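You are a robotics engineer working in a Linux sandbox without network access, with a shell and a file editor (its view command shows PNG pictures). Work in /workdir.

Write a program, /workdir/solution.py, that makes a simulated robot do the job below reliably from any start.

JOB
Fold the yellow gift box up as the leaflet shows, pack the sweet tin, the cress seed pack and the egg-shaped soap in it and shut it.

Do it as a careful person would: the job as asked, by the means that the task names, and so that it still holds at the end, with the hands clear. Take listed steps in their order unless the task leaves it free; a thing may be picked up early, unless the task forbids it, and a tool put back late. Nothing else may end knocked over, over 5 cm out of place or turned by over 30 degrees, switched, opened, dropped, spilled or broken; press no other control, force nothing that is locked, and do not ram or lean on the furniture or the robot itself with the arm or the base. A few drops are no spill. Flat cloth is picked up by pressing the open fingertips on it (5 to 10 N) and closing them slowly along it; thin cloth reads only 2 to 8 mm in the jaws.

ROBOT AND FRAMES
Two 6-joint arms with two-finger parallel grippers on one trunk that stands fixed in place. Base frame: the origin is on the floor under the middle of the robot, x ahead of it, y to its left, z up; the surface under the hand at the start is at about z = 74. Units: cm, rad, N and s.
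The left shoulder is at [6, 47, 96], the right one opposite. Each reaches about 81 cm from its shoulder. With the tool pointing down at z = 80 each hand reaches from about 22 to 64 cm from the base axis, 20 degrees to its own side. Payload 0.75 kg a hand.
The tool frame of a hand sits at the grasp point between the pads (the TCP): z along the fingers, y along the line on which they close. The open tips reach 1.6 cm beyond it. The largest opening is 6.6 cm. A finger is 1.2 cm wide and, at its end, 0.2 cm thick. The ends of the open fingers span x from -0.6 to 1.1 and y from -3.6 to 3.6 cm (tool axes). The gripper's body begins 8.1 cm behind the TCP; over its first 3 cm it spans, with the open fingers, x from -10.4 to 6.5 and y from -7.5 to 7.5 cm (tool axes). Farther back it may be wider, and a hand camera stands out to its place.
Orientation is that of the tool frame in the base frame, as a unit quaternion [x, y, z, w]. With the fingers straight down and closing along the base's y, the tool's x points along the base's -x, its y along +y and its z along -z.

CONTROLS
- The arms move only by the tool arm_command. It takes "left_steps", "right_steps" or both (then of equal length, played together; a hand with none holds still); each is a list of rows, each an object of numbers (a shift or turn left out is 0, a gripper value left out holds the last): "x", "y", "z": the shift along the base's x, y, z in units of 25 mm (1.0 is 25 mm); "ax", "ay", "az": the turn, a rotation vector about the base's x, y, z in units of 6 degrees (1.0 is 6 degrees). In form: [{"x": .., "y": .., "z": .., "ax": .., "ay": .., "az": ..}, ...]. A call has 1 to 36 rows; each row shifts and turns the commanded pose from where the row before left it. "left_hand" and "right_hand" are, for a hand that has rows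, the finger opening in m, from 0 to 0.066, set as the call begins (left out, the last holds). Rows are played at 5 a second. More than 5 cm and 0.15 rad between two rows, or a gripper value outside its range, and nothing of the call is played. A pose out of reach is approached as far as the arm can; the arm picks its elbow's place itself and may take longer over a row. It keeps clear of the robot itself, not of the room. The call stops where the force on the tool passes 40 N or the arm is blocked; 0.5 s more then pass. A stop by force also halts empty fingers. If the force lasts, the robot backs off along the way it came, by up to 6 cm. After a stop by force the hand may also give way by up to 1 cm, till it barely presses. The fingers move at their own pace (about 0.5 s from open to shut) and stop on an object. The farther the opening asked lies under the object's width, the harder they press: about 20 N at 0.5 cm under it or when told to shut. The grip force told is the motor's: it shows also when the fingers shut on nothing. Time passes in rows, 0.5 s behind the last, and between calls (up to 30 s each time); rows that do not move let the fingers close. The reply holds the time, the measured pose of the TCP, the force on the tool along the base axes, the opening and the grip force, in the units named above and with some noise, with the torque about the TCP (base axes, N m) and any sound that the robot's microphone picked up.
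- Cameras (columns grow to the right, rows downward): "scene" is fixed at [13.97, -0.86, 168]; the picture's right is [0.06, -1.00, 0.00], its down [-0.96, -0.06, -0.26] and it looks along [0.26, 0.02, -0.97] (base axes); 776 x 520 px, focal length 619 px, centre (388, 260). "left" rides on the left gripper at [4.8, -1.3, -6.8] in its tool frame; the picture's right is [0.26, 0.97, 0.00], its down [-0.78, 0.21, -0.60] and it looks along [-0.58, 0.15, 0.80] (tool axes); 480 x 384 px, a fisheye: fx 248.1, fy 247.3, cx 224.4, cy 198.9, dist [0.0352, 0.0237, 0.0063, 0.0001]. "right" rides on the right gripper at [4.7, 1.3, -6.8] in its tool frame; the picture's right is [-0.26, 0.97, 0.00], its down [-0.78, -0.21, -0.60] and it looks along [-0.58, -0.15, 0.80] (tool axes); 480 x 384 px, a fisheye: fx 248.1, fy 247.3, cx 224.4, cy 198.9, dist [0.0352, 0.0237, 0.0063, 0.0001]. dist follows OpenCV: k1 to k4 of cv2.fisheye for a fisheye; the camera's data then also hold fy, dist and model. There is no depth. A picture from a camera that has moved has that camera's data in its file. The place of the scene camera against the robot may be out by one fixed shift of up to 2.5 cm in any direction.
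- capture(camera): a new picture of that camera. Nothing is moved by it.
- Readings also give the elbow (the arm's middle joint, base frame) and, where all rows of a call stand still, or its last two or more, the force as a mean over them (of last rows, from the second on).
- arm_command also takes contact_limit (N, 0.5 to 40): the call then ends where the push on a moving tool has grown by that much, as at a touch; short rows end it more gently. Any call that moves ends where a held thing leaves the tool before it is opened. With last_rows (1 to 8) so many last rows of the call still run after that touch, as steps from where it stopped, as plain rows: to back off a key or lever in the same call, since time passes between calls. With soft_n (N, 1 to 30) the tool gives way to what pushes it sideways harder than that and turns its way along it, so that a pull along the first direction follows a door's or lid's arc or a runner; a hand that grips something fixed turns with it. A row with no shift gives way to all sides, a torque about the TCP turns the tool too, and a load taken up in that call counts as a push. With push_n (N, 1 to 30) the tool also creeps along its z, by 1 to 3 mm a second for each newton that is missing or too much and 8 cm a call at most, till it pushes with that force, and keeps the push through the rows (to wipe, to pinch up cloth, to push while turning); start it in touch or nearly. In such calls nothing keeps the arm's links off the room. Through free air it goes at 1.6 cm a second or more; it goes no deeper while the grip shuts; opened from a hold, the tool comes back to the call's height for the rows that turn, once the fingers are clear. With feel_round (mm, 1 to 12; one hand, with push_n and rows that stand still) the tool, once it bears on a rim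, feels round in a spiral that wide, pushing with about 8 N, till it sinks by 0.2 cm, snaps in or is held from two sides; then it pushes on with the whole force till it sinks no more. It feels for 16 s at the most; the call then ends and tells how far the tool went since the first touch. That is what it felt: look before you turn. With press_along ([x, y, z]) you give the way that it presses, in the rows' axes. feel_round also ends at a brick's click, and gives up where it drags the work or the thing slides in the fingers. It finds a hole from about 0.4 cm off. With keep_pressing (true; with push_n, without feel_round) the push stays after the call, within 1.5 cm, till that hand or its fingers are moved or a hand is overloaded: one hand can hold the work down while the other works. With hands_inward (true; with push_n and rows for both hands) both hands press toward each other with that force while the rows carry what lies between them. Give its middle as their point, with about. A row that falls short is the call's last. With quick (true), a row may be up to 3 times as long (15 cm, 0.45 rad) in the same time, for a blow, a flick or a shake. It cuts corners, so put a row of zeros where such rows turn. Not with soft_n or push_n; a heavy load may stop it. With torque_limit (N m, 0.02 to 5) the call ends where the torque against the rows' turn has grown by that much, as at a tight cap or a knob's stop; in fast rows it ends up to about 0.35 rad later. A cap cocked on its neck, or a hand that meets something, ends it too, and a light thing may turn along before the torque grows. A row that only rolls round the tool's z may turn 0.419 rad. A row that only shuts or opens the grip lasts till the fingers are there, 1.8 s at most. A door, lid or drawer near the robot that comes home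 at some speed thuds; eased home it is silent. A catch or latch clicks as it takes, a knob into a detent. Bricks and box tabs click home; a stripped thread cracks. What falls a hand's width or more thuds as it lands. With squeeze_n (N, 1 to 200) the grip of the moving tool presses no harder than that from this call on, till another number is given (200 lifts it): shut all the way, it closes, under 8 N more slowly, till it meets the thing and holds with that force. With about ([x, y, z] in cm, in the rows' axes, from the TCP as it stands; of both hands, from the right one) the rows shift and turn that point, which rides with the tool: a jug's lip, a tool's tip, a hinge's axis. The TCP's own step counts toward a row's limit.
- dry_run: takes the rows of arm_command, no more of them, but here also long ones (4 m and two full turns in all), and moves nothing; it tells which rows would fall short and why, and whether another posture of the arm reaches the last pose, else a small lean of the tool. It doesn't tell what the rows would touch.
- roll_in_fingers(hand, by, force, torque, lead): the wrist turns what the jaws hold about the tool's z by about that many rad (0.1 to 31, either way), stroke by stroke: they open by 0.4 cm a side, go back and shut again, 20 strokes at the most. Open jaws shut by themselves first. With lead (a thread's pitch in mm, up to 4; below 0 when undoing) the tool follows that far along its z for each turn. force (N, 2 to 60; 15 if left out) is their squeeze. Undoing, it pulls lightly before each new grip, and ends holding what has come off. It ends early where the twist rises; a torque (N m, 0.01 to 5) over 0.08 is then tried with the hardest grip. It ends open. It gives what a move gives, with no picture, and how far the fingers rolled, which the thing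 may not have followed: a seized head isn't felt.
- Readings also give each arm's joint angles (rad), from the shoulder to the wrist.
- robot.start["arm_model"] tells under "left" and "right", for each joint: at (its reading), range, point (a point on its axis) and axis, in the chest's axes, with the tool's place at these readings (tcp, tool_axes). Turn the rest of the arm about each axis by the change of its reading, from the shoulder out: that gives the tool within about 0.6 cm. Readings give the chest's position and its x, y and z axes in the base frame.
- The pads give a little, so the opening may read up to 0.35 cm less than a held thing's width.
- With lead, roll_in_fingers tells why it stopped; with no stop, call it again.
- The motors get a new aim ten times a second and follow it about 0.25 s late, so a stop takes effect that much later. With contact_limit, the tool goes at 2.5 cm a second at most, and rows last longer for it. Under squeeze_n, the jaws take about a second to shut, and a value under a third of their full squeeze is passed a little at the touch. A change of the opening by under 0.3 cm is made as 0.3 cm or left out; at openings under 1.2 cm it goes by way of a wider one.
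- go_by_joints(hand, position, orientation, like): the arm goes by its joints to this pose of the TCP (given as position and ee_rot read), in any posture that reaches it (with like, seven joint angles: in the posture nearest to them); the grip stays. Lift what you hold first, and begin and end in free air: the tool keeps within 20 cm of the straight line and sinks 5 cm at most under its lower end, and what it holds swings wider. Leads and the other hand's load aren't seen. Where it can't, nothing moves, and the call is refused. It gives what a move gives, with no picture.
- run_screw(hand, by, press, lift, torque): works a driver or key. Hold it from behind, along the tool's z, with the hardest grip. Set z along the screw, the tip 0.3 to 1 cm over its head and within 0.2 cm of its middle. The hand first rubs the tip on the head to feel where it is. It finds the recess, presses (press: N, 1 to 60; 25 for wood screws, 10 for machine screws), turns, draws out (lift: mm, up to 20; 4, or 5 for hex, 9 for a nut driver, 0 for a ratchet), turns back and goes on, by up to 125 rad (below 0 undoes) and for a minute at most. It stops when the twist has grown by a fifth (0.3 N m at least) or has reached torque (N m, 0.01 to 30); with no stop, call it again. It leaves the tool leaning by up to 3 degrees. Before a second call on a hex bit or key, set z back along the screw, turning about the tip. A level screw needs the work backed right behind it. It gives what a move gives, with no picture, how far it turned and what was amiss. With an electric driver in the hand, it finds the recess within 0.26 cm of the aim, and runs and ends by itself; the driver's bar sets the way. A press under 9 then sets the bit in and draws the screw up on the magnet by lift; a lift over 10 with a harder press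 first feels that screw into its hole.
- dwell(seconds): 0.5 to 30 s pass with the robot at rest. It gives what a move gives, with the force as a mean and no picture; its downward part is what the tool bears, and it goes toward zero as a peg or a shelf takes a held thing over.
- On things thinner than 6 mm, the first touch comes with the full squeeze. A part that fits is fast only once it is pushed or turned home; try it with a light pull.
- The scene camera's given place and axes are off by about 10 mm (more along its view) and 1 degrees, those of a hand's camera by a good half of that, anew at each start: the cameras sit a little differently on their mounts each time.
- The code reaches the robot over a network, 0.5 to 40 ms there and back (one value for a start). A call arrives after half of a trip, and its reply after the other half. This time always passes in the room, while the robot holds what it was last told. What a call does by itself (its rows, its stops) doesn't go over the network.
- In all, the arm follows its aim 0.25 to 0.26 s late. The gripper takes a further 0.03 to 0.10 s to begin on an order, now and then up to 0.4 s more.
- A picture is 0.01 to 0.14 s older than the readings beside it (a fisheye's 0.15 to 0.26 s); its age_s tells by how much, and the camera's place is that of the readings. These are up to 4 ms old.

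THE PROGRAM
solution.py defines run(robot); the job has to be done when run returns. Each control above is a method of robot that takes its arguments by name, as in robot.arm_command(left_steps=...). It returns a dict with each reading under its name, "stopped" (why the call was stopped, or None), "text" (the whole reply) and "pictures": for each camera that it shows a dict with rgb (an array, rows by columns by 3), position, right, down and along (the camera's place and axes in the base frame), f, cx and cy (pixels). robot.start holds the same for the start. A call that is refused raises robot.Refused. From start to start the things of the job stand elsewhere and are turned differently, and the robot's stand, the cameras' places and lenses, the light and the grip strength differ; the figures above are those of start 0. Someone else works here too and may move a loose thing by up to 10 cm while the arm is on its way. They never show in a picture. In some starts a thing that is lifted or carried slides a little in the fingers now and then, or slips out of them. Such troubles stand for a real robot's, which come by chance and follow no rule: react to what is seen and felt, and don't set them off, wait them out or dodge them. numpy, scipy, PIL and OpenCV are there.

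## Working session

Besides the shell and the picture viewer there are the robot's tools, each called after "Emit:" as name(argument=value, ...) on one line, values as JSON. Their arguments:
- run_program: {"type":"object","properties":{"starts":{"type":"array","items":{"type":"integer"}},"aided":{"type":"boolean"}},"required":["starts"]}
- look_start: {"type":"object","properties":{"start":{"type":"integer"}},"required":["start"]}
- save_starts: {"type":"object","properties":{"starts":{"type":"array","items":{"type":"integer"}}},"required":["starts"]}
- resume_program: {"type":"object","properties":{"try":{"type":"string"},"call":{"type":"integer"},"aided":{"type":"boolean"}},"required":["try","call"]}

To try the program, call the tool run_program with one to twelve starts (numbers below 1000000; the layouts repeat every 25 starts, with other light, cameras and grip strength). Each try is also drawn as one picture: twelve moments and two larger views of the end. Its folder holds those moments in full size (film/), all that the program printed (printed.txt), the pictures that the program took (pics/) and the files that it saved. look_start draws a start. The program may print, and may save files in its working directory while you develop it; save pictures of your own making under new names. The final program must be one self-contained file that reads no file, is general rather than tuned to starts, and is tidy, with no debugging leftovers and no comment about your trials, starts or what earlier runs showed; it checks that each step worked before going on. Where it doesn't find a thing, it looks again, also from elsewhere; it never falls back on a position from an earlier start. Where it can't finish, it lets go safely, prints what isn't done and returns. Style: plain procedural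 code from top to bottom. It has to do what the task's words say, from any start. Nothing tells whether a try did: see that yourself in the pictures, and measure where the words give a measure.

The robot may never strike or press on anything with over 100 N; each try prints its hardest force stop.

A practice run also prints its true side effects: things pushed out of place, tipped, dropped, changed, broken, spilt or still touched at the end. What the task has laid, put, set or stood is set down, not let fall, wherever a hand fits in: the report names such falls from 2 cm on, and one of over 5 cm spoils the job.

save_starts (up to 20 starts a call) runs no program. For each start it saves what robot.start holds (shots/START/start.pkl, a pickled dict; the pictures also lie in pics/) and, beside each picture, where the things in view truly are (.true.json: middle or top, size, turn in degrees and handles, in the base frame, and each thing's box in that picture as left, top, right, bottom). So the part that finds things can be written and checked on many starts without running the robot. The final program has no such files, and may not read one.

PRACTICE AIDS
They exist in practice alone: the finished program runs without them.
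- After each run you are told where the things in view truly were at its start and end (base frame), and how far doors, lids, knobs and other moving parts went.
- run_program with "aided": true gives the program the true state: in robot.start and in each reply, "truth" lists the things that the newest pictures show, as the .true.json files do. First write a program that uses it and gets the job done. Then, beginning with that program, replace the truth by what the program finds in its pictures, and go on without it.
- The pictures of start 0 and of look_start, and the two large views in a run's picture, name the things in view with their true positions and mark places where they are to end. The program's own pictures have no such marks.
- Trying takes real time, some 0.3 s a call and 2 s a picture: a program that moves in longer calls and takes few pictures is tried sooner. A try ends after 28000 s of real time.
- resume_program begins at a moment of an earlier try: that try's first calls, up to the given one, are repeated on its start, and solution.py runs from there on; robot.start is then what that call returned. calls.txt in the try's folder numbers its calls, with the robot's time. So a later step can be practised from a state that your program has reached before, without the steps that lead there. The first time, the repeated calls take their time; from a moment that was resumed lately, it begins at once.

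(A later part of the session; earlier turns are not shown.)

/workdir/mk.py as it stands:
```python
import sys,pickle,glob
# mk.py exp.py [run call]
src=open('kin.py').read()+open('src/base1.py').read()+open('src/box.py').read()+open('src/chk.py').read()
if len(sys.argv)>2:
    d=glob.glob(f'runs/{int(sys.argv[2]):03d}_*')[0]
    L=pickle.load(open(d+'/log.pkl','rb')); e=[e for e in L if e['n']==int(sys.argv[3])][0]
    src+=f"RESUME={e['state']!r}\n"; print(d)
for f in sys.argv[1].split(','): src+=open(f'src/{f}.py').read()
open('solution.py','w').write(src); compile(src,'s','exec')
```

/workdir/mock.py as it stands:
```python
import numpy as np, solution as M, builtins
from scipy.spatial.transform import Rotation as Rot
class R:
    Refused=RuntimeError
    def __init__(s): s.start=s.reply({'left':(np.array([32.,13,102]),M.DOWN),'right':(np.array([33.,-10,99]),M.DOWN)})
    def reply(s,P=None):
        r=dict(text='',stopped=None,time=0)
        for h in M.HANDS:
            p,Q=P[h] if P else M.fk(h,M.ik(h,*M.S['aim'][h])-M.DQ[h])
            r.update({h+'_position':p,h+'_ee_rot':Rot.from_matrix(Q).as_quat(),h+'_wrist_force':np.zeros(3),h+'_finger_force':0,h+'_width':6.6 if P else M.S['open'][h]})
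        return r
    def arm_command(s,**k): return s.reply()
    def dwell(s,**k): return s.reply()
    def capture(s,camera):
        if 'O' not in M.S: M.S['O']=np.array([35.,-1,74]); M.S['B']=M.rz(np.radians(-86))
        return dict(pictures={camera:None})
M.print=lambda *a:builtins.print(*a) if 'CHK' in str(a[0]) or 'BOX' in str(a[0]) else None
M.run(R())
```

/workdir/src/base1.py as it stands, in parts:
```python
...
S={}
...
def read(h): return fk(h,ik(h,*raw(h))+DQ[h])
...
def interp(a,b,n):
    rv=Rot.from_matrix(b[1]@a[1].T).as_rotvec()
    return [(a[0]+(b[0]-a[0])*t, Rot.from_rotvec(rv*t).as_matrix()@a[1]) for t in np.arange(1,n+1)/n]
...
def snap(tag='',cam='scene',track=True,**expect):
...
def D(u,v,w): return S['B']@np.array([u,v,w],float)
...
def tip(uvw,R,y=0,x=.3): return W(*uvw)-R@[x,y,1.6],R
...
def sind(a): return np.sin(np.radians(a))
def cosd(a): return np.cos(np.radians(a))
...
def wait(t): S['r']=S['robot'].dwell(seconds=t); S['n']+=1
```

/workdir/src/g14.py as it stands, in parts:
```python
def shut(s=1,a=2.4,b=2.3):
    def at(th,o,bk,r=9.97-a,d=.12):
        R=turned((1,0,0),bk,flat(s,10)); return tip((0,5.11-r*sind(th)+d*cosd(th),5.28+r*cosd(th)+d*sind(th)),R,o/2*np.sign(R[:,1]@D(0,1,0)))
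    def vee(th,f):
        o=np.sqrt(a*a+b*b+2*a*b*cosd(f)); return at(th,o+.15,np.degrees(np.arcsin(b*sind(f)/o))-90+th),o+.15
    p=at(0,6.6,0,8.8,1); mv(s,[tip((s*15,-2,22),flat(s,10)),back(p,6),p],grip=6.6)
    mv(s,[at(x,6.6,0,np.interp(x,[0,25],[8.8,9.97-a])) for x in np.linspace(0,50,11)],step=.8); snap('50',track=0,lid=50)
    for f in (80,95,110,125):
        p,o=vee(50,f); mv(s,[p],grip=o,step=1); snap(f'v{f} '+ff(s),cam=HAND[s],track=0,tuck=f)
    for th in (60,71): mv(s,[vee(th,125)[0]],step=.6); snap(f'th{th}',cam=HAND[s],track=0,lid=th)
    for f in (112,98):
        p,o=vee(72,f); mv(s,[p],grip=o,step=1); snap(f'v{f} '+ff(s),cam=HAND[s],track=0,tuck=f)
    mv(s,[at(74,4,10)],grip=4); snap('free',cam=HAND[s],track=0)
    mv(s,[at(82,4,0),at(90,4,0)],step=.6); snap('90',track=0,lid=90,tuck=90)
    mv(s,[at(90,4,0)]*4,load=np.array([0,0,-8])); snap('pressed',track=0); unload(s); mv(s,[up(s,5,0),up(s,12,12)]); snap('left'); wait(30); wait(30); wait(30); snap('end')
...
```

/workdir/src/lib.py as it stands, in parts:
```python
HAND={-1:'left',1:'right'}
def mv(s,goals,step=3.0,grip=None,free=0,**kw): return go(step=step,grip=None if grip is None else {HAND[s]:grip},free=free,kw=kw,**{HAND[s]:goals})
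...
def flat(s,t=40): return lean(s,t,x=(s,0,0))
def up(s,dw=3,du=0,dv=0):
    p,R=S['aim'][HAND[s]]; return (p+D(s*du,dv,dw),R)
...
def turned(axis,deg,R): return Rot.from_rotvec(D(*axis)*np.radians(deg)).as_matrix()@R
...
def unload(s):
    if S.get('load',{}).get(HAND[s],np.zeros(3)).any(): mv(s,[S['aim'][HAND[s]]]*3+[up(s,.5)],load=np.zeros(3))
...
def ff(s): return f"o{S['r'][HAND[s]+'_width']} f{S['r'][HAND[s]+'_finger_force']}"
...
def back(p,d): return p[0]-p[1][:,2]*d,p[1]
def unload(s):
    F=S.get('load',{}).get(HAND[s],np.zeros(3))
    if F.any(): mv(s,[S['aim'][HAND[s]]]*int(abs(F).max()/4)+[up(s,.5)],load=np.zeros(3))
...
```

Emit:
resume_program(try="039_start17", call=319, aided=true)

```text
start 17: the program ran to its end; ended at 482 s after 31 calls; force stops 0; side effects: none; picture: runs/041_start17/film.png
truly, at the start (base frame, cm): yellow gift box middle [36.4, -0.5, 74.1], turned -85.0 degrees; sweet tin middle [39.4, 26.7, 74.9], turned -29.0 degrees; yellow gift box inside top [36.8, -0.5, 74.2], turned -85.0 degrees; cress seed pack middle [31.3, 20.9, 74.9], turned 175.0 degrees; egg-shaped soap middle [64.7, -22.3, 74.9], turned 48.0 degrees; yellow gift box left inner wall middle [34.9, 16.2, 74.1], turned to -0.0 degrees (shut 90.0, open 0.0); yellow gift box left wall top middle [35.1, 13.5, 74.1], turned to -0.0 degrees (shut 90.0, open 0.0); yellow gift box left outer wall middle [35.4, 10.7, 74.1], turned to -0.0 degrees (shut 90.0, open 0.0); yellow gift box left front ear middle [27.9, 9.3, 74.1], turned to -0.0 degrees (shut 90.0, open 0.0); yellow gift box left back ear middle [42.9, 10.7, 74.1], turned to 0.0 degrees (shut 90.0, open 0.0); yellow gift box right front ear middle [29.8, -11.7, 74.1], turned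 to -0.0 degrees (shut 90.0, open 0.0); yellow gift box front wall middle [28.7, -1.2, 74.1], turned to 0.0 degrees (shut 90.0, open 0.0); yellow gift box right outer wall middle [37.4, -11.6, 74.1], turned to -0.0 degrees (shut 90.0, open 0.0); yellow gift box right wall top middle [37.6, -14.5, 74.1], turned to -0.0 degrees (shut 90.0, open 0.0); yellow gift box right inner wall middle [37.9, -17.2, 74.1], turned to -0.0 degrees (shut 90.0, open 0.0); yellow gift box left lid wing middle [50.9, 10.5, 74.1], turned to 0.0 degrees (shut 90.0, open 0.0)
truly, at the end (base frame, cm): yellow gift box middle [33.2, -3.6, 74.1], turned -83.0 degrees; sweet tin middle [39.6, 24.9, 74.9], turned -26.0 degrees; yellow gift box inside top [33.6, -3.6, 74.2], turned -83.0 degrees; cress seed pack middle [34.7, 1.7, 75.1], turned -173.0 degrees; egg-shaped soap middle [35.8, -7.7, 75.1], turned 100.0 degrees; yellow gift box tuck flap middle [34.2, -3.5, 89.8], turned to 59.9 degrees (shut 90.0, open 0.0); yellow gift box left lid wing middle [34.5, 4.3, 84.0], turned to 90.8 degrees (shut 90.0, open 0.0); yellow gift box right lid wing middle [36.4, -11.0, 84.0], turned to 90.8 degrees (shut 90.0, open 0.0); yellow gift box left wall top middle [32.2, 4.7, 79.3], turned to 88.2 degrees (shut 90.0, open 0.0); yellow gift box lid middle [37.3, -3.1, 84.2], turned to 11.5 degrees (shut 90.0, open 0.0); yellow gift box right wall top middle [34.3, -11.9, 79.3], turned to 88.2 degrees (shut 90.0, open 0.0); yellow gift box left outer wall middle [32.1, 4.9, 76.7], turned to 89.5 degrees (shut 90.0, open 0.0); yellow gift box left inner wall middle [32.2, 4.4, 76.8], turned to 91.0 degrees (shut 90.0, open 0.0); yellow gift box back wall middle [38.3, -3.0, 76.7], turned to 89.8 degrees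 (shut 90.0, open 0.0); yellow gift box right inner wall middle [34.3, -11.7, 76.8], turned to 91.0 degrees (shut 90.0, open 0.0); yellow gift box right outer wall middle [34.3, -12.2, 76.7], turned to 89.5 degrees (shut 90.0, open 0.0)
truly, parts that move: yellow gift box left inner wall turns from 90 (shut) to 0 (open) degrees: -0 at the start, -0 to 91 on the way, 91 at the end; yellow gift box left wall top turns from 90 (shut) to 0 (open) degrees: -0 at the start, -0 to 88.3 on the way, 88.2 at the end; yellow gift box left outer wall turns from 90 (shut) to 0 (open) degrees: -0 at the start, -0 to 89.5 on the way, 89.5 at the end; yellow gift box left front ear turns from 90 (shut) to 0 (open) degrees: -0 at the start, -0 to 89.4 on the way, 89.4 at the end; yellow gift box left back ear turns from 90 (shut) to 0 (open) degrees: 0 at the start, 0 to 89.4 on the way, 89.4 at the end; yellow gift box right front ear turns from 90 (shut) to 0 (open) degrees: -0 at the start, -0 to 89.4 on the way, 89.4 at the end; yellow gift box front wall turns from 90 (shut) to 0 (open) degrees: 0 at the start, 0 to 89.6 on the way, 89.6 at the end; yellow gift box right outer wall turns from 90 (shut) to 0 (open) degrees: -0 at the start, -0 to 89.5 on the way, 89.5 at the end
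322 50 (33.3, -2.3, 74.1, -93.0, 0) B=91 lid=2
324 v80 o3.7 f0.1 (30.3, -2.1, 74.9, -93.0, 9) B=90 lid=-3 tuck=78
  >> 325 ['stopped in row 2 (right hand): the held thing left the tool; the commanded pose is now the measured one']
326 v95 o3.32 f0.4 (30.6, -2.1, 74.7, -93.0, 6) tuck=75
328 v110 o2.81 f0.7 [r err [-0.5  0.2  1.2]] (31.2, -2.0, 74.3, -94.0, 2) tuck=64
330 v125 o2.31 f0.7 [r err [-0.5  0.2  1.2]] (31.2, -2.0, 74.1, -94.0, 0) tuck=62
332 th60 [r err [-0.5  0.7  1.9]] (31.4, -2.0, 74.1, -95.0, 0) lid=3 tuck=76
334 th71 [r err [-0.6  0.3  2. ]] (32.1, -2.1, 76.0, -94.0, 22) lid=50 tuck=64
336 v112 o2.83 f3.3 [r err [-0.6  0.2  1.7]] (33.8, -2.0, 74.1, -92.0, 0) lid=29 tuck=65
338 v98 o3.25 f1.2 [r err [-0.5  0.4  1.5]] (33.8, -2.0, 74.1, -92.0, 0) lid=26 tuck=67
340 free [r err [-0.4  0.8  1.8]] (33.3, -2.0, 74.1, -92.0, 0) lid=14 tuck=67
342 90 [r err [-0.4  0.8  1.8]] (31.9, -1.8, 74.1, -93.0, 0) lid=1 tuck=102
  >> 343 ['stopped in row 1 (right hand): the held thing left the tool; the commanded pose is now the measured one']
344 pressed (31.7, -2.0, 74.1, -92.0, 0) lid=2 tuck=112
346 left [r err [-0.9  0.3  1.2]] (33.2, -3.6, 74.1, -83.0, 0) lid=12 tuck=60
350 end [r err [-0.5  0.2  1.4]] (33.2, -3.6, 74.1, -83.0, 0) 
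..
```

```bash
cd /workdir; python3 - <<'E'
s=open('src/g14.py').read()
a=s.index("    p=at(0,6.6,0,8.8,1)"); b=s.index("    for f in (80,95")
s=s[:a]+'''    def corner(th,bk,c,d=.12):
        p,R=at(th,6.6,bk,9.97,d); return p+R[:,2]*c,R
    p=corner(-10,38,1.6); mv(s,[tip((s*15,-2,24),flat(s,10)),back(p,8),p],grip=6.6)
    mv(s,[corner(x,np.interp(x,[18,30],[38,30]),np.interp(x,[0,25],[1.3,a])) for x in np.linspace(0,30,7)],step=.8); snap('30',track=0,lid=30)
    mv(s,[at(x,6.6,(50-x)*1.5) for x in np.linspace(30,50,5)],step=.8); snap('50',track=0,lid=50)
'''+s[b:]
open('src/g14.py','w').write(s)
E
python3 mk.py lib,g2,g3,g4,g5,g9,g11,g14 39 319 && python3 mock.py
```

```text
runs/039_start17
```

Emit:
resume_program(try="039_start17", call=319, aided=true)

```text
start 17: the program ran to its end; ended at 484 s after 33 calls; force stops 0; side effects: none; picture: runs/042_start17/film.png
truly, at the start (base frame, cm): yellow gift box middle [36.4, -0.5, 74.1], turned -85.0 degrees; sweet tin middle [39.4, 26.7, 74.9], turned -29.0 degrees; yellow gift box inside top [36.8, -0.5, 74.2], turned -85.0 degrees; cress seed pack middle [31.3, 20.9, 74.9], turned 175.0 degrees; egg-shaped soap middle [64.7, -22.3, 74.9], turned 48.0 degrees; yellow gift box left inner wall middle [34.9, 16.2, 74.1], turned to -0.0 degrees (shut 90.0, open 0.0); yellow gift box left wall top middle [35.1, 13.5, 74.1], turned to -0.0 degrees (shut 90.0, open 0.0); yellow gift box left outer wall middle [35.4, 10.7, 74.1], turned to -0.0 degrees (shut 90.0, open 0.0); yellow gift box left front ear middle [27.9, 9.3, 74.1], turned to -0.0 degrees (shut 90.0, open 0.0); yellow gift box left back ear middle [42.9, 10.7, 74.1], turned to 0.0 degrees (shut 90.0, open 0.0); yellow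 gift box right front ear middle [29.8, -11.7, 74.1], turned to -0.0 degrees (shut 90.0, open 0.0); yellow gift box front wall middle [28.7, -1.2, 74.1], turned to 0.0 degrees (shut 90.0, open 0.0); yellow gift box right outer wall middle [37.4, -11.6, 74.1], turned to -0.0 degrees (shut 90.0, open 0.0); yellow gift box right wall top middle [37.6, -14.5, 74.1], turned to -0.0 degrees (shut 90.0, open 0.0); yellow gift box right inner wall middle [37.9, -17.2, 74.1], turned to -0.0 degrees (shut 90.0, open 0.0); yellow gift box left lid wing middle [50.9, 10.5, 74.1], turned to 0.0 degrees (shut 90.0, open 0.0)
truly, at the end (base frame, cm): yellow gift box middle [31.7, -2.0, 74.1], turned -88.0 degrees; sweet tin middle [39.6, 24.9, 74.9], turned -26.0 degrees; yellow gift box inside top [32.1, -2.0, 74.2], turned -88.0 degrees; cress seed pack middle [33.7, 3.1, 75.1], turned -178.0 degrees; egg-shaped soap middle [34.2, -6.2, 75.1], turned 96.0 degrees; yellow gift box right lid wing middle [33.9, -9.7, 83.8], turned to 90.8 degrees (shut 90.0, open 0.0); yellow gift box left lid wing middle [33.3, 5.8, 83.8], turned to 90.9 degrees (shut 90.0, open 0.0); yellow gift box tuck flap middle [32.0, -2.0, 89.5], turned to 59.9 degrees (shut 90.0, open 0.0); yellow gift box left wall top middle [31.3, 6.3, 79.3], turned to 88.2 degrees (shut 90.0, open 0.0); yellow gift box lid middle [35.5, -1.9, 84.1], turned to 14.9 degrees (shut 90.0, open 0.0); yellow gift box right wall top middle [32.0, -10.4, 79.3], turned to 88.1 degrees (shut 90.0, open 0.0); yellow gift box left outer wall middle [31.3, 6.6, 76.7], turned to 89.5 degrees (shut 90.0, open 0.0); yellow gift box left inner wall middle [31.4, 6.0, 76.8], turned to 91.0 degrees (shut 90.0, open 0.0); yellow gift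 box back wall middle [36.8, -1.8, 76.7], turned to 89.9 degrees (shut 90.0, open 0.0); yellow gift box right outer wall middle [32.0, -10.6, 76.7], turned to 89.5 degrees (shut 90.0, open 0.0); yellow gift box right inner wall middle [32.0, -10.1, 76.8], turned to 91.1 degrees (shut 90.0, open 0.0)
truly, parts that move: yellow gift box left inner wall turns from 90 (shut) to 0 (open) degrees: -0 at the start, -0 to 91 on the way, 91 at the end; yellow gift box left wall top turns from 90 (shut) to 0 (open) degrees: -0 at the start, -0 to 88.3 on the way, 88.2 at the end; yellow gift box left outer wall turns from 90 (shut) to 0 (open) degrees: -0 at the start, -0 to 89.5 on the way, 89.5 at the end; yellow gift box left front ear turns from 90 (shut) to 0 (open) degrees: -0 at the start, -0 to -0 on the way, -0 at the end; yellow gift box left back ear turns from 90 (shut) to 0 (open) degrees: 0 at the start, 0 to 89.4 on the way, 89.4 at the end; yellow gift box right front ear turns from 90 (shut) to 0 (open) degrees: -0 at the start, -0 to 89.4 on the way, 89.4 at the end; yellow gift box front wall turns from 90 (shut) to 0 (open) degrees: 0 at the start, 0 to 90.4 on the way, 90.4 at the end; yellow gift box right outer wall turns from 90 (shut) to 0 (open) degrees: -0 at the start, -0 to 89.5 on the way, 89.5 at the end
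322 30 (35.4, -2.2, 74.1, -93.0, 0) B=92 lid=7
324 50 (33.9, -2.2, 74.1, -93.0, 0) lid=7
326 v80 o3.86 f5.2 (31.5, -2.0, 74.7, -94.0, 6) B=90 lid=-3 tuck=94
328 v95 o3.8 f20.1 (31.7, -1.9, 74.4, -93.0, 4) tuck=98
330 v110 o3.78 f32.9 (31.8, -1.9, 74.3, -93.0, 3) tuck=104
332 v125 o3.78 f31.8 (31.9, -1.9, 74.2, -93.0, 1) tuck=110
334 th60 [r err [-0.4  0.6  1.5]] (32.0, -1.9, 74.1, -94.0, 0) lid=4 tuck=114
336 th71 [r err [-0.5 -0.2  1.1]] (32.9, -1.8, 75.9, -94.0, 21) B=87 F=90 lid=57 tuck=94
338 v112 o3.78 f31.9 [r err [-0.5  0.5  1.4]] (33.0, -1.8, 76.2, -94.0, 25) B=88 tuck=94
340 v98 o3.78 f32.8 [r err [-0.5  0.9  1.7]] (32.9, -1.9, 76.3, -93.0, 26) B=89 lid=51 tuck=93
342 free [r err [-0.2  0.7  0.8]] (32.7, -1.8, 74.1, -94.0, 0) B=90 lid=11 tuck=82
344 90 [r err [-0.3  0.6  1.2]] (31.7, -1.7, 74.1, -93.0, 0) lid=2 tuck=113
  >> 345 ['stopped in row 4 (right hand): the held thing left the tool; the commanded pose is now the measured one']
346 pressed (31.7, -1.7, 74.4, -93.0, 3) lid=6
348 left [r err [-0.9  0.3  1. ]] (31.7, -2.0, 74.1, -88.0, 0) lid=15 tuck=60
352 end [r err [-0.5  0.3  1.3]] (31.7, -2.0, 74.1, -88.0, 0) 
..
```

```bash
cd /workdir
cat > src/g14.py <<'E'
def shut(s=-1,a=2.2,b=2.2):
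    def at(th,o,bk,r=9.97-a,d=.12):
        R=turned((1,0,0),bk,flat(s,10)); return tip((s*.5,5.11-r*sind(th)+d*cosd(th),5.28+r*cosd(th)+d*sind(th)),R,o/2*np.sign(R[:,1]@D(0,1,0)))
    def vee(th,f):
        o=np.sqrt(a*a+b*b+2*a*b*cosd(f)); return at(th,o+.15,max(-12,np.degrees(np.arcsin(b*sind(f)/o))-90+th)),o+.15
    R=flat(s,10); y=3*np.sign(R[:,1]@D(0,-1,0)); H=np.array([s*.5,5.11,15.25])
    e=lambda x,r=3.6:tip(H+[0,-r*sind(x)-.3*cosd(x)*-1,r*cosd(x)+.3*sind(x)],R,y)
    mv(s,[tip((s*16,3,22),flat(s,20)),back(e(60),4),e(60)],grip=6)
    mv(s,[e(x) for x in np.linspace(60,125,6)],step=1); snap('e125',track=0,tuck=125)
    p,o=vee(0,138); mv(s,[p],step=.6); snap('around',track=0); mv(s,[p]*2,grip=o); snap('vee '+ff(s),track=0)
    q=S['aim'][HAND[-s]]; mv(-s,[q]*2+[back(q,6),tip((-s*20,-7,10),q[1])],grip=3); snap('alone',track=0)
    for A in (((10,138),(20,138),(30,138)),((40,138),(50,138),(60,138),(72,138))): mv(s,[vee(*x)[0] for x in A],step=1); snap(f'th{A[-1]}',cam=HAND[s],track=0,lid=A[-1][0])
    for f in (122,108,95):
        p,o=vee(72,f); mv(s,[p],grip=o,step=1); snap(f'v{f} '+ff(s),cam=HAND[s],track=0,tuck=f)
    mv(s,[at(74,4,10)],grip=4); snap('free',cam=HAND[s],track=0)
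    mv(s,[at(82,4,0),at(90,4,0)],step=.6); snap('90',track=0,lid=90,tuck=90)
    mv(s,[at(90,4,0)]*4,load=np.array([0,0,-8])); snap('pressed',track=0); unload(s); mv(s,[up(s,5,0),up(s,12,12)]); snap('left'); wait(30); wait(30); wait(30); snap('end')
def main(robot):
    shut()
E
python3 mk.py lib,g2,g3,g4,g5,g9,g11,g14 39 317 && python3 mock.py
```

```text
runs/039_start17
   CHK 318 {'l reach': -1.9}
   CHK 320 {'l reach': -1.21, 'l q2': 0.06}
   CHK 322 {'l q2': 0.04, 'l reach': -2.63}
   CHK 324 {'l q2': 0.04, 'l reach': -2.63}
   CHK 326 {'l q2': 0.04, 'l reach': -2.63}
   CHK 328 {'l q2': 0.04, 'l reach': -2.04}
```

Emit:
resume_program(try="039_start17", call=317, aided=true)

```text
start 17: the program ran to its end; ended at 485 s after 33 calls; force stops 0; side effects: gift box flap is still touched; picture: runs/043_start17/film.png
truly, at the start (base frame, cm): yellow gift box middle [36.4, -0.5, 74.1], turned -85.0 degrees; sweet tin middle [39.4, 26.7, 74.9], turned -29.0 degrees; yellow gift box inside top [36.8, -0.5, 74.2], turned -85.0 degrees; cress seed pack middle [31.3, 20.9, 74.9], turned 175.0 degrees; egg-shaped soap middle [64.7, -22.3, 74.9], turned 48.0 degrees; yellow gift box left inner wall middle [34.9, 16.2, 74.1], turned to -0.0 degrees (shut 90.0, open 0.0); yellow gift box left wall top middle [35.1, 13.5, 74.1], turned to -0.0 degrees (shut 90.0, open 0.0); yellow gift box left outer wall middle [35.4, 10.7, 74.1], turned to -0.0 degrees (shut 90.0, open 0.0); yellow gift box left front ear middle [27.9, 9.3, 74.1], turned to -0.0 degrees (shut 90.0, open 0.0); yellow gift box left back ear middle [42.9, 10.7, 74.1], turned to 0.0 degrees (shut 90.0, open 0.0); yellow gift box right front ear middle [29.8, -11.7, 74.1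], turned to -0.0 degrees (shut 90.0, open 0.0); yellow gift box front wall middle [28.7, -1.2, 74.1], turned to 0.0 degrees (shut 90.0, open 0.0); yellow gift box right outer wall middle [37.4, -11.6, 74.1], turned to -0.0 degrees (shut 90.0, open 0.0); yellow gift box right wall top middle [37.6, -14.5, 74.1], turned to -0.0 degrees (shut 90.0, open 0.0); yellow gift box right inner wall middle [37.9, -17.2, 74.1], turned to -0.0 degrees (shut 90.0, open 0.0); yellow gift box left lid wing middle [50.9, 10.5, 74.1], turned to 0.0 degrees (shut 90.0, open 0.0)
truly, at the end (base frame, cm): yellow gift box middle [28.0, -0.1, 77.9], turned -92.0 degrees; yellow gift box inside top [28.4, -0.1, 77.6], turned -92.0 degrees; cress seed pack middle [30.5, 4.7, 76.8], turned 178.0 degrees; egg-shaped soap middle [30.2, -4.0, 76.8], turned 83.0 degrees; yellow gift box tuck flap middle [34.2, -0.4, 88.7], turned to 61.7 degrees (shut 90.0, open 0.0); yellow gift box left lid wing middle [34.1, 7.4, 82.8], turned to 90.9 degrees (shut 90.0, open 0.0); yellow gift box lid middle [35.7, -0.4, 82.5], turned to 43.8 degrees (shut 90.0, open 0.0); yellow gift box left wall top middle [32.3, 8.1, 81.3], turned to 88.0 degrees (shut 90.0, open 0.0); yellow gift box front wall middle [26.6, -0.1, 83.4], turned to 90.4 degrees (shut 90.0, open 0.0); yellow gift box left front ear middle [28.3, 8.2, 81.6], turned to 89.4 degrees (shut 90.0, open 0.0); yellow gift box left inner wall middle [30.4, 7.9, 79.7], turned to 91.2 degrees (shut 90.0, open 0.0); yellow gift box left outer wall middle [30.3, 8.4, 79.6], turned to 89.5 degrees (shut 90.0, open 0.0); yellow gift box right lid wing middle [33.5, -8.1, 82.8], turned to 90.8 degrees (shut 90.0, open 0.0); yellow gift box right wall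 top middle [31.6, -8.6, 81.3], turned to 88.3 degrees (shut 90.0, open 0.0); yellow gift box back wall middle [33.4, -0.3, 75.8], turned to 90.0 degrees (shut 90.0, open 0.0); yellow gift box right outer wall middle [29.7, -8.8, 79.6], turned to 89.5 degrees (shut 90.0, open 0.0)
truly, parts that move: yellow gift box left inner wall turns from 90 (shut) to 0 (open) degrees: -0 at the start, -0 to 91.2 on the way, 91.2 at the end; yellow gift box left wall top turns from 90 (shut) to 0 (open) degrees: -0 at the start, -0 to 88.4 on the way, 88 at the end; yellow gift box left outer wall turns from 90 (shut) to 0 (open) degrees: -0 at the start, -0 to 89.5 on the way, 89.5 at the end; yellow gift box left front ear turns from 90 (shut) to 0 (open) degrees: -0 at the start, -0 to 89.5 on the way, 89.4 at the end; yellow gift box left back ear turns from 90 (shut) to 0 (open) degrees: 0 at the start, 0 to 89.5 on the way, 89.4 at the end; yellow gift box right front ear turns from 90 (shut) to 0 (open) degrees: -0 at the start, -0 to 89.8 on the way, 89.4 at the end; yellow gift box front wall turns from 90 (shut) to 0 (open) degrees: 0 at the start, 0 to 91.5 on the way, 90.4 at the end; yellow gift box right outer wall turns from 90 (shut) to 0 (open) degrees: -0 at the start, -0 to 90.4 on the way, 89.5 at the end
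321 e125 [l err [0.1 0.1 0.6]] (38.5, -2.4, 74.1, -93.0, 0) tuck=116
323 around [l err [-1.9 -1.6 -0.2]] (38.5, -2.4, 74.1, -93.0, 0) lid=1 tuck=78
325 vee o4.22 f33.3 [l err [-2.7 -0.4 -0.6]] [r err [-0.9 -0.4 -0. ]] (37.5, -1.6, 74.2, -91.0, 1) B=91 lid=-18 tuck=96
327 alone [l err [-2.1 -1.4 -0.4]] (34.9, -1.9, 75.5, -92.0, 9) B=89 lid=-11 rwt=88 tuck=99
329 th(30, 138) (35.6, -4.1, 74.1, -93.0, 0) lid=-3 tuck=102
331 th(72, 138) [l err [0.9 0.4 1.5]] (36.8, -4.9, 75.0, -91.0, 10) lid=56 tuck=97
333 v122 o4.26 f33.0 [l err [0.8 0.8 2.2]] (36.8, -4.8, 74.8, -92.0, 8) lid=48 tuck=95
335 v108 o4.37 f32.9 [l err [0.8 1.3 2.6]] (36.8, -4.8, 74.9, -92.0, 9) lid=47 tuck=92
337 v95 o4.41 f33.4 [l err [0.8 1.6 3.1]] (36.7, -4.8, 74.7, -92.0, 7) lid=40 tuck=91
339 free [l err [0.7 2.5 3.5]] (36.7, -4.8, 75.4, -93.0, 15) lid=46 tuck=73
341 90 [l err [0.6 2.2 3.5]] (35.7, -4.6, 77.9, -93.0, 49) B=85 F=92 lid=90 tuck=52
343 pressed [l err [0.6 2.2 3.5]] (35.7, -4.6, 77.9, -93.0, 49) 
  >> 345 ['stopped in row 5 (left hand): the held thing left the tool; the commanded pose is now the measured one']
346 left (28.1, -0.1, 77.9, -92.0, 49) F=91 lid=44 tuck=62
350 end (28.0, -0.1, 77.9, -92.0, 48) 
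..
```

```bash
cd /workdir; sed -i 's/^    shut()/    mv(1,carry(1,[36,5,74],-95),step=1); snap("carried"); shut()/; s/flat(s,10)/flat(s,14)/g' src/g14.py; python3 mk.py lib,g2,g3,g4,g5,g9,g11,g14 39 317 && python3 mock.py
```

```text
runs/039_start17
   CHK 332 {'l rail-trunk': 1.2}
   CHK 334 {'l rail-trunk': 1.46}
```

```bash
cd /workdir; sed -i 's/\[36,5,74\]/[38,7,74]/' src/g14.py; python3 mk.py lib,g2,g3,g4,g5,g9,g11,g14 39 317 && python3 mock.py
```

```text
runs/039_start17
```

Emit:
resume_program(try="039_start17", call=317, aided=true)

```text
start 17: the program ran to its end; ended at 485 s after 34 calls; force stops 0; side effects: none; picture: runs/044_start17/film.png
truly, at the start (base frame, cm): yellow gift box middle [36.4, -0.5, 74.1], turned -85.0 degrees; sweet tin middle [39.4, 26.7, 74.9], turned -29.0 degrees; yellow gift box inside top [36.8, -0.5, 74.2], turned -85.0 degrees; cress seed pack middle [31.3, 20.9, 74.9], turned 175.0 degrees; egg-shaped soap middle [64.7, -22.3, 74.9], turned 48.0 degrees; yellow gift box left inner wall middle [34.9, 16.2, 74.1], turned to -0.0 degrees (shut 90.0, open 0.0); yellow gift box left wall top middle [35.1, 13.5, 74.1], turned to -0.0 degrees (shut 90.0, open 0.0); yellow gift box left outer wall middle [35.4, 10.7, 74.1], turned to -0.0 degrees (shut 90.0, open 0.0); yellow gift box left front ear middle [27.9, 9.3, 74.1], turned to -0.0 degrees (shut 90.0, open 0.0); yellow gift box left back ear middle [42.9, 10.7, 74.1], turned to 0.0 degrees (shut 90.0, open 0.0); yellow gift box right front ear middle [29.8, -11.7, 74.1], turned to -0.0 degrees (shut 90.0, open 0.0); yellow gift box front wall middle [28.7, -1.2, 74.1], turned to 0.0 degrees (shut 90.0, open 0.0); yellow gift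 box right outer wall middle [37.4, -11.6, 74.1], turned to -0.0 degrees (shut 90.0, open 0.0); yellow gift box right wall top middle [37.6, -14.5, 74.1], turned to -0.0 degrees (shut 90.0, open 0.0); yellow gift box right inner wall middle [37.9, -17.2, 74.1], turned to -0.0 degrees (shut 90.0, open 0.0); yellow gift box left lid wing middle [50.9, 10.5, 74.1], turned to 0.0 degrees (shut 90.0, open 0.0)
truly, at the end (base frame, cm): yellow gift box middle [38.8, 4.3, 74.1], turned -111.0 degrees; sweet tin middle [39.6, 24.9, 74.9], turned -26.0 degrees; yellow gift box inside top [39.1, 4.1, 74.2], turned -111.0 degrees; cress seed pack middle [40.0, 8.4, 75.1], turned 160.0 degrees; egg-shaped soap middle [36.6, -0.6, 75.1], turned 64.0 degrees; yellow gift box right wall top middle [35.8, -3.6, 79.3], turned to 87.8 degrees (shut 90.0, open 0.0); yellow gift box right inner wall middle [35.9, -3.3, 76.8], turned to 91.4 degrees (shut 90.0, open 0.0); yellow gift box right outer wall middle [35.7, -3.8, 76.7], turned to 89.5 degrees (shut 90.0, open 0.0); yellow gift box right front ear middle [33.1, -2.5, 76.6], turned to 89.4 degrees (shut 90.0, open 0.0); yellow gift box right lid wing middle [38.1, -3.8, 84.0], turned to 90.6 degrees (shut 90.0, open 0.0); yellow gift box front wall middle [34.0, 6.1, 76.7], turned to 89.4 degrees (shut 90.0, open 0.0); yellow gift box back wall middle [43.5, 2.5, 76.7], turned to 90.8 degrees (shut 90.0, open 0.0); yellow gift box lid middle [42.7, 2.8, 84.2], turned to 9.2 degrees (shut 90.0, open 0.0); yellow gift box tuck flap middle [39.7, 3.9, 89.4], turned to 73.5 degrees (shut 90.0, open 0.0); yellow gift box left inner wall middle [41.6, 11.8, 76.7], turned to 82.1 degrees (shut 90.0, open 0.0); yellow gift box left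 wall top middle [41.7, 12.1, 79.3], turned to 97.0 degrees (shut 90.0, open 0.0)
truly, parts that move: yellow gift box left inner wall turns from 90 (shut) to 0 (open) degrees: -0 at the start, -0 to 82.1 on the way, 82.1 at the end; yellow gift box left wall top turns from 90 (shut) to 0 (open) degrees: -0 at the start, -0 to 97.5 on the way, 97 at the end; yellow gift box left outer wall turns from 90 (shut) to 0 (open) degrees: -0 at the start, -0 to 89.5 on the way, 89.5 at the end; yellow gift box left front ear turns from 90 (shut) to 0 (open) degrees: -0 at the start, -0 to 89.4 on the way, 89.4 at the end; yellow gift box left back ear turns from 90 (shut) to 0 (open) degrees: 0 at the start, 0 to 89.4 on the way, 89.4 at the end; yellow gift box right front ear turns from 90 (shut) to 0 (open) degrees: -0 at the start, -0 to 91.1 on the way, 89.4 at the end; yellow gift box front wall turns from 90 (shut) to 0 (open) degrees: 0 at the start, 0 to 89.6 on the way, 89.4 at the end; yellow gift box right outer wall turns from 90 (shut) to 0 (open) degrees: -0 at the start, -0 to 90.5 on the way, 89.5 at the end
319 carried (37.8, 6.9, 74.3, -95.0, 0) llw=141 lid=-2
  >> 320 ['stopped in row 9 (left hand): the held thing left the tool; the commanded pose is now the measured one']
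322 e125 [l err [-2.   2.8  2.2]] [r err [ 0.9  0.9 -0. ]] (40.8, 5.1, 75.0, -111.0, 6) B=88 F=86 llw=40 lid=-11 riw=92 row=90 rwt=89 tuck=66
324 around [l err [-2.4  2.9  2.4]] [r err [ 0.9  0.9 -0.1]] (40.6, 5.1, 74.8, -111.0, 5) llw=42 tuck=74
326 vee o1.89 f8.8 [l err [-2.7  2.9  2. ]] [r err [ 1.   0.9 -0.1]] (40.7, 5.0, 75.0, -111.0, 6) llw=59 lid=-5 tuck=86
  >> 327 ['stopped in row 2 (left hand): the held thing left the tool; the commanded pose is now the measured one']
328 alone [l err [-1.7  2.1  1.6]] (40.8, 4.0, 75.0, -122.0, 5) B=90 F=88 llw=68 lid=1 rfe=91 rwt=88 tuck=90
330 th(30, 138) [l err [-2.8  3.1  2.2]] (40.3, 4.4, 75.5, -120.0, 9) B=92 F=89 lid=16 rfe=90 tuck=90
  >> 331 ['left hand out of reach, approached as far as the arm can: row 8 (row 8: the arm would meet the other arm; short by 0.6 cm and 0.07 rad)']
332 th(72, 138) [r err [ 0.6  0.  -0.2]] (38.7, 4.1, 74.4, -111.0, 2) liw=82 llw=62 lwt=98 tuck=108
  >> 333 ['left hand out of reach, approached as far as the arm can: row 1 (row 1: the arm would meet the other arm; short by 0.9 cm and 0.017 rad)']
334 v122 o2.33 f2.9 [r err [ 0.7  0.1 -0.3]] (38.5, 4.1, 74.6, -109.0, 4) llw=60 tuck=116
  >> 335 ['left hand out of reach, approached as far as the arm can: row 1 (row 1: the arm would meet the other arm; short by 1.3 cm and 0.035 rad)']
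336 v108 o2.79 f2.8 [r err [ 0.7  0.1 -0.3]] (38.5, 4.1, 74.7, -109.0, 4) llw=59 tuck=117
  >> 337 ['left hand out of reach, approached as far as the arm can: row 1 (row 1: the arm would meet the other arm; short by 1.4 cm and 0.035 rad)']
338 v95 o3.17 f3.0 [r err [ 0.7  0.1 -0.3]] (38.5, 4.1, 74.8, -109.0, 4) tuck=118
  >> 339 ['the right wrist leant on something, up to 15 N', 'stopped in row 6 (right hand): the arm was blocked; the commanded pose is now the measured one']
340 free [r err [ 0.5 -0.  -0.3]] (38.8, 4.2, 74.1, -111.0, 0) lid=9 rfe=89 row=90 tuck=77
342 90 [l err [0.2 0.6 1.2]] [r err [ 0.6 -0.  -0.3]] (38.8, 4.2, 74.1, -111.0, 0) lid=9 tuck=82
344 pressed [r err [ 0.6 -0.  -0.3]] (38.8, 4.2, 74.1, -111.0, 0) tuck=92
347 left [l err [0.1 0.4 1. ]] [r err [ 0.6 -0.  -0.3]] (38.8, 4.3, 74.1, -111.0, 0) tuck=74
351 end [l err [-0.3  0.2  1.1]] [r err [ 0.5  0.4 -0.3]] (38.8, 4.3, 74.1, -111.0, 0) 
..
```

```bash
cd /workdir; sed -i 's/^    mv(1,carry(1/    mv(-1,[up(-1,6,14)]); mv(1,carry(1/' src/g14.py; python3 mk.py lib,g2,g3,g4,g5,g9,g11,g14 39 317 && python3 mock.py
```

```text
runs/039_start17
```

Emit:
resume_program(try="039_start17", call=317, aided=true)

```text
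start 17: the program ran to its end; ended at 487 s after 35 calls; force stops 0; side effects: none; picture: runs/045_start17/film.png
truly, at the start (base frame, cm): yellow gift box middle [36.4, -0.5, 74.1], turned -85.0 degrees; sweet tin middle [39.4, 26.7, 74.9], turned -29.0 degrees; yellow gift box inside top [36.8, -0.5, 74.2], turned -85.0 degrees; cress seed pack middle [31.3, 20.9, 74.9], turned 175.0 degrees; egg-shaped soap middle [64.7, -22.3, 74.9], turned 48.0 degrees; yellow gift box left inner wall middle [34.9, 16.2, 74.1], turned to -0.0 degrees (shut 90.0, open 0.0); yellow gift box left wall top middle [35.1, 13.5, 74.1], turned to -0.0 degrees (shut 90.0, open 0.0); yellow gift box left outer wall middle [35.4, 10.7, 74.1], turned to -0.0 degrees (shut 90.0, open 0.0); yellow gift box left front ear middle [27.9, 9.3, 74.1], turned to -0.0 degrees (shut 90.0, open 0.0); yellow gift box left back ear middle [42.9, 10.7, 74.1], turned to 0.0 degrees (shut 90.0, open 0.0); yellow gift box right front ear middle [29.8, -11.7, 74.1], turned to -0.0 degrees (shut 90.0, open 0.0); yellow gift box front wall middle [28.7, -1.2, 74.1], turned to 0.0 degrees (shut 90.0, open 0.0); yellow gift box right outer wall middle [37.4, -11.6, 74.1], turned to -0.0 degrees (shut 90.0, open 0.0); yellow gift box right wall top middle [37.6, -14.5, 74.1], turned to -0.0 degrees (shut 90.0, open 0.0); yellow gift box right inner wall middle [37.9, -17.2, 74.1], turned to -0.0 degrees (shut 90.0, open 0.0); yellow gift box left lid wing middle [50.9, 10.5, 74.1], turned to 0.0 degrees (shut 90.0, open 0.0)
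truly, at the end (base frame, cm): yellow gift box middle [37.7, 7.5, 74.1], turned -94.0 degrees; sweet tin middle [39.6, 24.9, 74.9], turned -26.0 degrees; yellow gift box left wall top middle [38.3, 15.9, 79.3], turned to 88.2 degrees (shut 90.0, open 0.0); yellow gift box right wall top middle [37.0, -0.9, 79.3], turned to 87.9 degrees (shut 90.0, open 0.0); yellow gift box right front ear middle [34.1, -0.6, 76.6], turned to 89.4 degrees (shut 90.0, open 0.0); yellow gift box right outer wall middle [37.0, -1.1, 76.7], turned to 89.5 degrees (shut 90.0, open 0.0); yellow gift box right inner wall middle [37.0, -0.6, 76.8], turned to 91.3 degrees (shut 90.0, open 0.0); yellow gift box right lid wing middle [37.0, -0.2, 77.2], turned to 90.9 degrees (shut 90.0, open 0.0); yellow gift box left lid wing middle [38.2, 15.2, 77.2], turned to 91.0 degrees (shut 90.0, open 0.0); yellow gift box left outer wall middle [38.3, 16.1, 76.7], turned to 89.5 degrees (shut 90.0, open 0.0); yellow gift box left inner wall middle [38.3, 15.6, 76.8], turned to 91.0 degrees (shut 90.0, open 0.0); yellow gift box lid middle [37.6, 7.5, 79.1], turned to 90.8 degrees (shut 90.0, open 0.0); yellow gift box front wall middle [32.5, 7.9, 76.7], turned to 89.1 degrees (shut 90.0, open 0.0); yellow gift box tuck flap middle [32.7, 7.9, 76.6], turned to 88.7 degrees (shut 90.0, open 0.0); yellow gift box back wall middle [42.7, 7.1, 76.7], turned to 91.4 degrees (shut 90.0, open 0.0)
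truly, parts that move: yellow gift box left inner wall turns from 90 (shut) to 0 (open) degrees: -0 at the start, -0 to 91 on the way, 91 at the end; yellow gift box left wall top turns from 90 (shut) to 0 (open) degrees: -0 at the start, -0 to 88.3 on the way, 88.2 at the end; yellow gift box left outer wall turns from 90 (shut) to 0 (open) degrees: -0 at the start, -0 to 89.5 on the way, 89.5 at the end; yellow gift box left front ear turns from 90 (shut) to 0 (open) degrees: -0 at the start, -0 to -0 on the way, -0 at the end; yellow gift box left back ear turns from 90 (shut) to 0 (open) degrees: 0 at the start, 0 to 89.5 on the way, 89.5 at the end; yellow gift box right front ear turns from 90 (shut) to 0 (open) degrees: -0 at the start, -0 to 89.5 on the way, 89.4 at the end; yellow gift box front wall turns from 90 (shut) to 0 (open) degrees: 0 at the start, 0 to 89.6 on the way, 89.1 at the end; yellow gift box right outer wall turns from 90 (shut) to 0 (open) degrees: -0 at the start, -0 to 89.6 on the way, 89.5 at the end
320 carried (37.7, 7.0, 74.3, -95.0, 0) 
323 e125 (37.6, 7.1, 74.2, -95.0, 1) lid=2 tuck=122
325 around (37.7, 7.1, 74.2, -95.0, 1) lid=3 tuck=112
327 vee o1.78 f1.7 (37.7, 7.1, 74.2, -95.0, 0) lid=-0 tuck=139
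329 alone (37.8, 7.2, 74.1, -95.0, 0) rwt=88
331 th(30, 138) (37.7, 7.2, 74.1, -94.0, 0) B=92 lid=24 tuck=140
333 th(72, 138) (38.0, 7.4, 74.1, -95.0, 0) lid=71
335 v122 o2.33 f2.6 (38.0, 7.3, 74.1, -95.0, 0) lid=70 tuck=126
337 v108 o2.79 f2.0 (38.0, 7.4, 74.1, -95.0, 0) lid=71 tuck=114
339 v95 o3.11 f0.0 (38.0, 7.3, 74.1, -95.0, 0) tuck=103
341 free (37.9, 7.4, 74.1, -95.0, 0) lid=72
343 90 (37.7, 7.4, 74.1, -94.0, 0) lid=90 tuck=90
345 pressed (37.7, 7.5, 74.1, -94.0, 0) lid=91 tuck=88
348 left (37.7, 7.5, 74.1, -94.0, 0) 
352 end (37.7, 7.5, 74.1, -94.0, 0) 
..
```

```bash
cd /workdir
cat t3.py t4.py; sed -n '/def main/,$p' runs/004_start17/solution.py | head -40
```

```text
import pickle,sys
from geo import *
np.set_printoptions(precision=2,suppress=True,linewidth=200)
L,am=pickle.load(open(sys.argv[1]+'/log.pkl','rb'))
out=[];ims=[]
for e in L:
    if 'cam' not in e: continue
    b=e['truth'].get('yellow gift box')
    if b: O=np.array(b['centre'])-[0,0,.1];B=Rot.from_rotvec([0,0,np.radians(b['yaw'])]).as_matrix()
    h=e['cam']
    if h=='scene' or e['r']['time']>125: continue
    p=e['pic']; pose,x,good,res,C=fitcam(p,O,B)
    t=np.array(e['r'][h+'_position']);R=Rot.from_quat(e['r'][h+'_ee_rot']).as_matrix(); t=t+1.6*R[:,2]
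    tt=pose[0]+pose[1]@camR(p).T@(t-p['position'])
    print(h[0],good.sum(),'%.2f'%np.median(abs(res)),'tip err',tt-t,'tool',R.T@(tt-t),'rot',np.degrees(x[3:]),'tool',np.degrees(R.T@x[3:]),np.array(e['r'][h+'_joint angles'])[[0,1,3,4,5,6]])
    out.append((e,pose,O,B,good,res,C))
    im=p['rgb'].copy(); P,N,_=outline()
    for q,g in zip(proj(p,O+P@B.T,pose),good): cv2.circle(im,tuple(np.round(q).astype(int).tolist()),1,(0,0,255) if g else (255,0,0),-1)
    ims.append(im)
pickle.dump((out,am),open('fit.pkl','wb'))
cv2.imwrite('pics/a.png',np.vstack([np.hstack(ims[i:i+4]) for i in (0,8,16)])[...,::-1])
import pickle,sys
from geo import *; from kin import *
np.set_printoptions(precision=2,suppress=True,linewidth=200)
out,am=pickle.load(open('fit.pkl','rb'))
for h in SG:
    D=[]
    for e,pose,O,B,good,res,C in out:
        if e['cam']!=h or good.sum()<90: continue
        t=np.array(e['r'][h+'_position']);R=Rot.from_quat(e['r'][h+'_ee_rot']).as_matrix(); q=ik(h,t,R); p=e['pic']
        if len(D)<2: print('ik diff',(q-np.array(e['r'][h+'_joint angles'])[[0,1,3,4,5,6]])*1000, R.T@(p['position']-t), (R.T@camR(p)).T.ravel())
        D.append((q,R.T@(p['position']-t),R.T@camR(p),pose,np.linalg.cholesky(np.linalg.inv(C+np.diag([.04**2]*3+[.003**2]*3))).T,grav(h,q)))
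    for wg in (1e-4,.02):
        def pred(x,d):
            q,c,Rc,pose,Wt,g=d; t,R=fk(h,q+x[:6]+x[12:]*g); return np.r_[t+R@(c+x[6:9])-pose[0],Rot.from_matrix(R@Rot.from_rotvec(x[9:12]).as_matrix()@Rc@pose[1].T).as_rotvec()]
        r=least_squares(lambda x:np.r_[np.concatenate([d[4]@pred(x,d) for d in D]),x[:6]/.05,x[6:9]/.8,x[9:12]/.012,x[12:]/wg],np.zeros(18),loss='soft_l1')
        x=r.x; print(h,'cost',r.cost,'dq',np.degrees(x[:6]),'mount',x[6:9],np.degrees(x[9:12]),'sag',np.degrees(x[12:]))
        E=np.array([pred(x,d)*[1,1,1,57,57,57] for d in D]); print(np.sqrt((E**2).mean(0)))
        if wg>.01:
            for d,e_ in zip(D,E):
                t,R=fk(h,d[0]+x[:6]+x[12:]*d[5]); t0,R0=fk(h,d[0]); print(e_,'tip',t+1.6*R[:,2]-t0-1.6*R0[:,2],d[5])
```

```bash
cd /workdir; python3 - <<'E'
import json,glob,pickle,numpy as np
for s in range(25):
    T={}
    for f in glob.glob(f'shots/{s}/pics/*.true.json'):
        d=json.load(open(f))
        for t in (d if isinstance(d,list) else d.get('things',d)): T[t['name']]=t
    st=pickle.load(open(f'shots/{s}/start.pkl','rb')); c=st['pictures']['scene']
    g=lambda n:(f"{T[n]['centre'][0]:.0f},{T[n]['centre'][1]:.0f},{T[n]['centre'][2]-74:.1f},{T[n]['yaw']:.0f}" if n in T else '-')
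    print(s,'B',g('yellow gift box'),'T',g('sweet tin'),'C',g('cress seed pack'),'S',g('egg-shaped soap'),'cam',np.round(c['position']).astype(int),int(c['f']),np.round(c['along'],1),[n for n in T if 'gift' not in n and n not in('sweet tin','cress seed pack','egg-shaped soap') and 'goal' not in n])
E
python3 - <<'E'
import cv2,numpy as np,pickle
ims=[cv2.resize(pickle.load(open(f'/workdir/shots/{s}/start.pkl','rb'))['pictures']['scene']['rgb'],(388,260),interpolation=cv2.INTER_AREA) for s in range(25)]
for i,m in enumerate(ims): cv2.putText(m,str(i),(5,22),0,.8,(255,0,0),2)
cv2.imwrite('/workdir/pics/a.png',np.vstack([np.hstack(ims[i:i+5]) for i in range(0,25,5)])[...,::-1])
E
```

```text
0 B 34,-4,0.1,-106 T 38,24,0.9,141 C 29,21,0.9,132 S 57,-22,0.9,71 cam [ 14  -1 168] 619 [ 0.3  0.  -1. ] []
1 B 29,-13,0.1,-67 T 36,14,0.9,12 C 33,23,0.9,-89 S 43,-32,0.9,-1 cam [  2  -7 164] 639 [ 0.4  0.  -0.9] []
2 B 37,16,0.1,-91 T 52,24,1.1,-77 C 45,33,0.9,53 S 44,-16,0.9,101 cam [ 25  -2 167] 575 [ 0.2  0.1 -1. ] []
3 B 37,3,0.1,-74 T 31,26,0.9,-1 C 46,25,0.9,-149 S 55,-20,0.9,-89 cam [  8  -5 168] 633 [ 0.4  0.2 -0.9] []
4 B 36,2,0.1,-95 T 58,12,1.1,88 C 33,27,0.9,175 S 40,-23,0.9,108 cam [  6   6 201] 714 [ 0.3 -0.  -1. ] []
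5 B 34,8,0.1,-125 T 48,25,0.9,-158 C 55,22,0.9,-97 S 44,-32,0.9,-105 cam [  4  14 201] 714 [ 0.3 -0.1 -0.9] []
6 B 34,1,0.1,-111 T 43,29,0.9,-25 C 28,26,0.9,125 S 58,-24,0.9,62 cam [  2  19 200] 714 [ 0.3 -0.1 -0.9] []
7 B 36,-10,0.1,-76 T 33,15,0.9,-123 C 45,14,0.9,-173 S 48,-29,0.9,-86 cam [ 28 -17 171] 647 [ 0.1  0.1 -1. ] []
8 B 35,16,0.1,-99 T 48,31,0.9,-40 C 59,16,1.1,-26 S 48,-21,0.9,-11 cam [ 14  26 162] 585 [ 0.3 -0.3 -0.9] []
9 B 30,7,0.1,-111 T 34,32,0.9,-173 C 48,27,0.9,29 S 46,-19,0.9,93 cam [ 22  10 168] 505 [ 0.2 -0.  -1. ] []
10 B 24,9,0.1,-98 T 39,31,0.9,-180 C 48,22,0.9,-132 S 45,-18,0.9,-87 cam [ 22  -4 170] 541 [ 0.1  0.1 -1. ] []
11 B 37,4,0.1,-99 T 35,25,1.1,-84 C 55,23,0.9,135 S 52,-30,0.9,-110 cam [ 19  -1 169] 435 [ 0.2 -0.1 -1. ] []
12 B 40,-17,0.1,-116 T 59,6,0.9,65 C 38,9,0.9,91 S 58,-34,1.1,-28 cam [ 11 -19 164] 652 [ 0.4  0.1 -0.9] []
13 B 40,-10,0.1,-64 T 40,20,0.9,137 C 31,17,0.9,-10 S 62,-29,0.9,120 cam [ 20  -2 169] 592 [ 0.3  0.  -1. ] []
14 B 34,-13,0.1,-58 T 52,8,0.9,92 C 32,9,0.9,88 S 52,-30,0.9,117 cam [ 37 -69 144] 697 [ 0.1  0.7 -0.7] []
15 B 36,-3,0.1,-89 T 44,25,0.9,118 C 56,23,0.9,-39 S 47,-28,0.9,1 cam [ 29  -5 174] 509 [ 0.2  0.1 -1. ] []
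16 B 38,-5,0.1,-121 T 46,26,0.9,82 C 32,26,0.9,138 S 56,-33,0.9,-118 cam [ 27  -2 171] 560 [ 0.2 -0.  -1. ] []
17 B 36,-0,0.1,-85 T 39,27,0.9,-29 C 31,21,0.9,175 S 65,-22,0.9,48 cam [ 12   1 170] 605 [ 0.3  0.  -0.9] []
18 B 34,4,0.1,-114 T 28,33,0.9,-82 C 56,23,0.9,136 S 56,-12,1.0,-152 cam [ 21   0 175] 670 [ 0.1  0.1 -1. ] []
19 B 38,-18,0.1,-93 T 33,10,0.9,36 C 48,9,0.9,54 S 54,-36,0.9,68 cam [ 10 -25 165] 689 [ 0.3  0.3 -0.9] []
20 B 32,-8,0.1,-87 T 30,16,0.9,-76 C 50,20,0.9,-14 S 70,-25,0.9,-143 cam [ 12 -17 172] 587 [ 0.3  0.2 -0.9] []
21 B 35,10,0.1,-109 T 41,25,1.1,-23 C 62,14,0.9,121 S 52,-23,0.9,179 cam [  1  16 202] 714 [ 0.3 -0.1 -0.9] []
22 B 31,-1,0.1,-111 T 41,28,0.9,35 C 49,14,0.9,172 S 40,-24,0.9,104 cam [ 10  -6 165] 548 [ 0.3  0.1 -0.9] []
23 B 31,-10,0.1,-106 T 27,20,0.9,145 C 36,22,0.9,-175 S 38,-38,0.9,-75 cam [-14   1 201] 714 [ 0.4 -0.1 -0.9] []
24 B 34,-8,0.1,-98 T 27,13,0.9,146 C 55,8,0.9,-71 S 40,-35,0.9,-67 cam [  8 -13 173] 613 [ 0.3  0.2 -0.9] []
```

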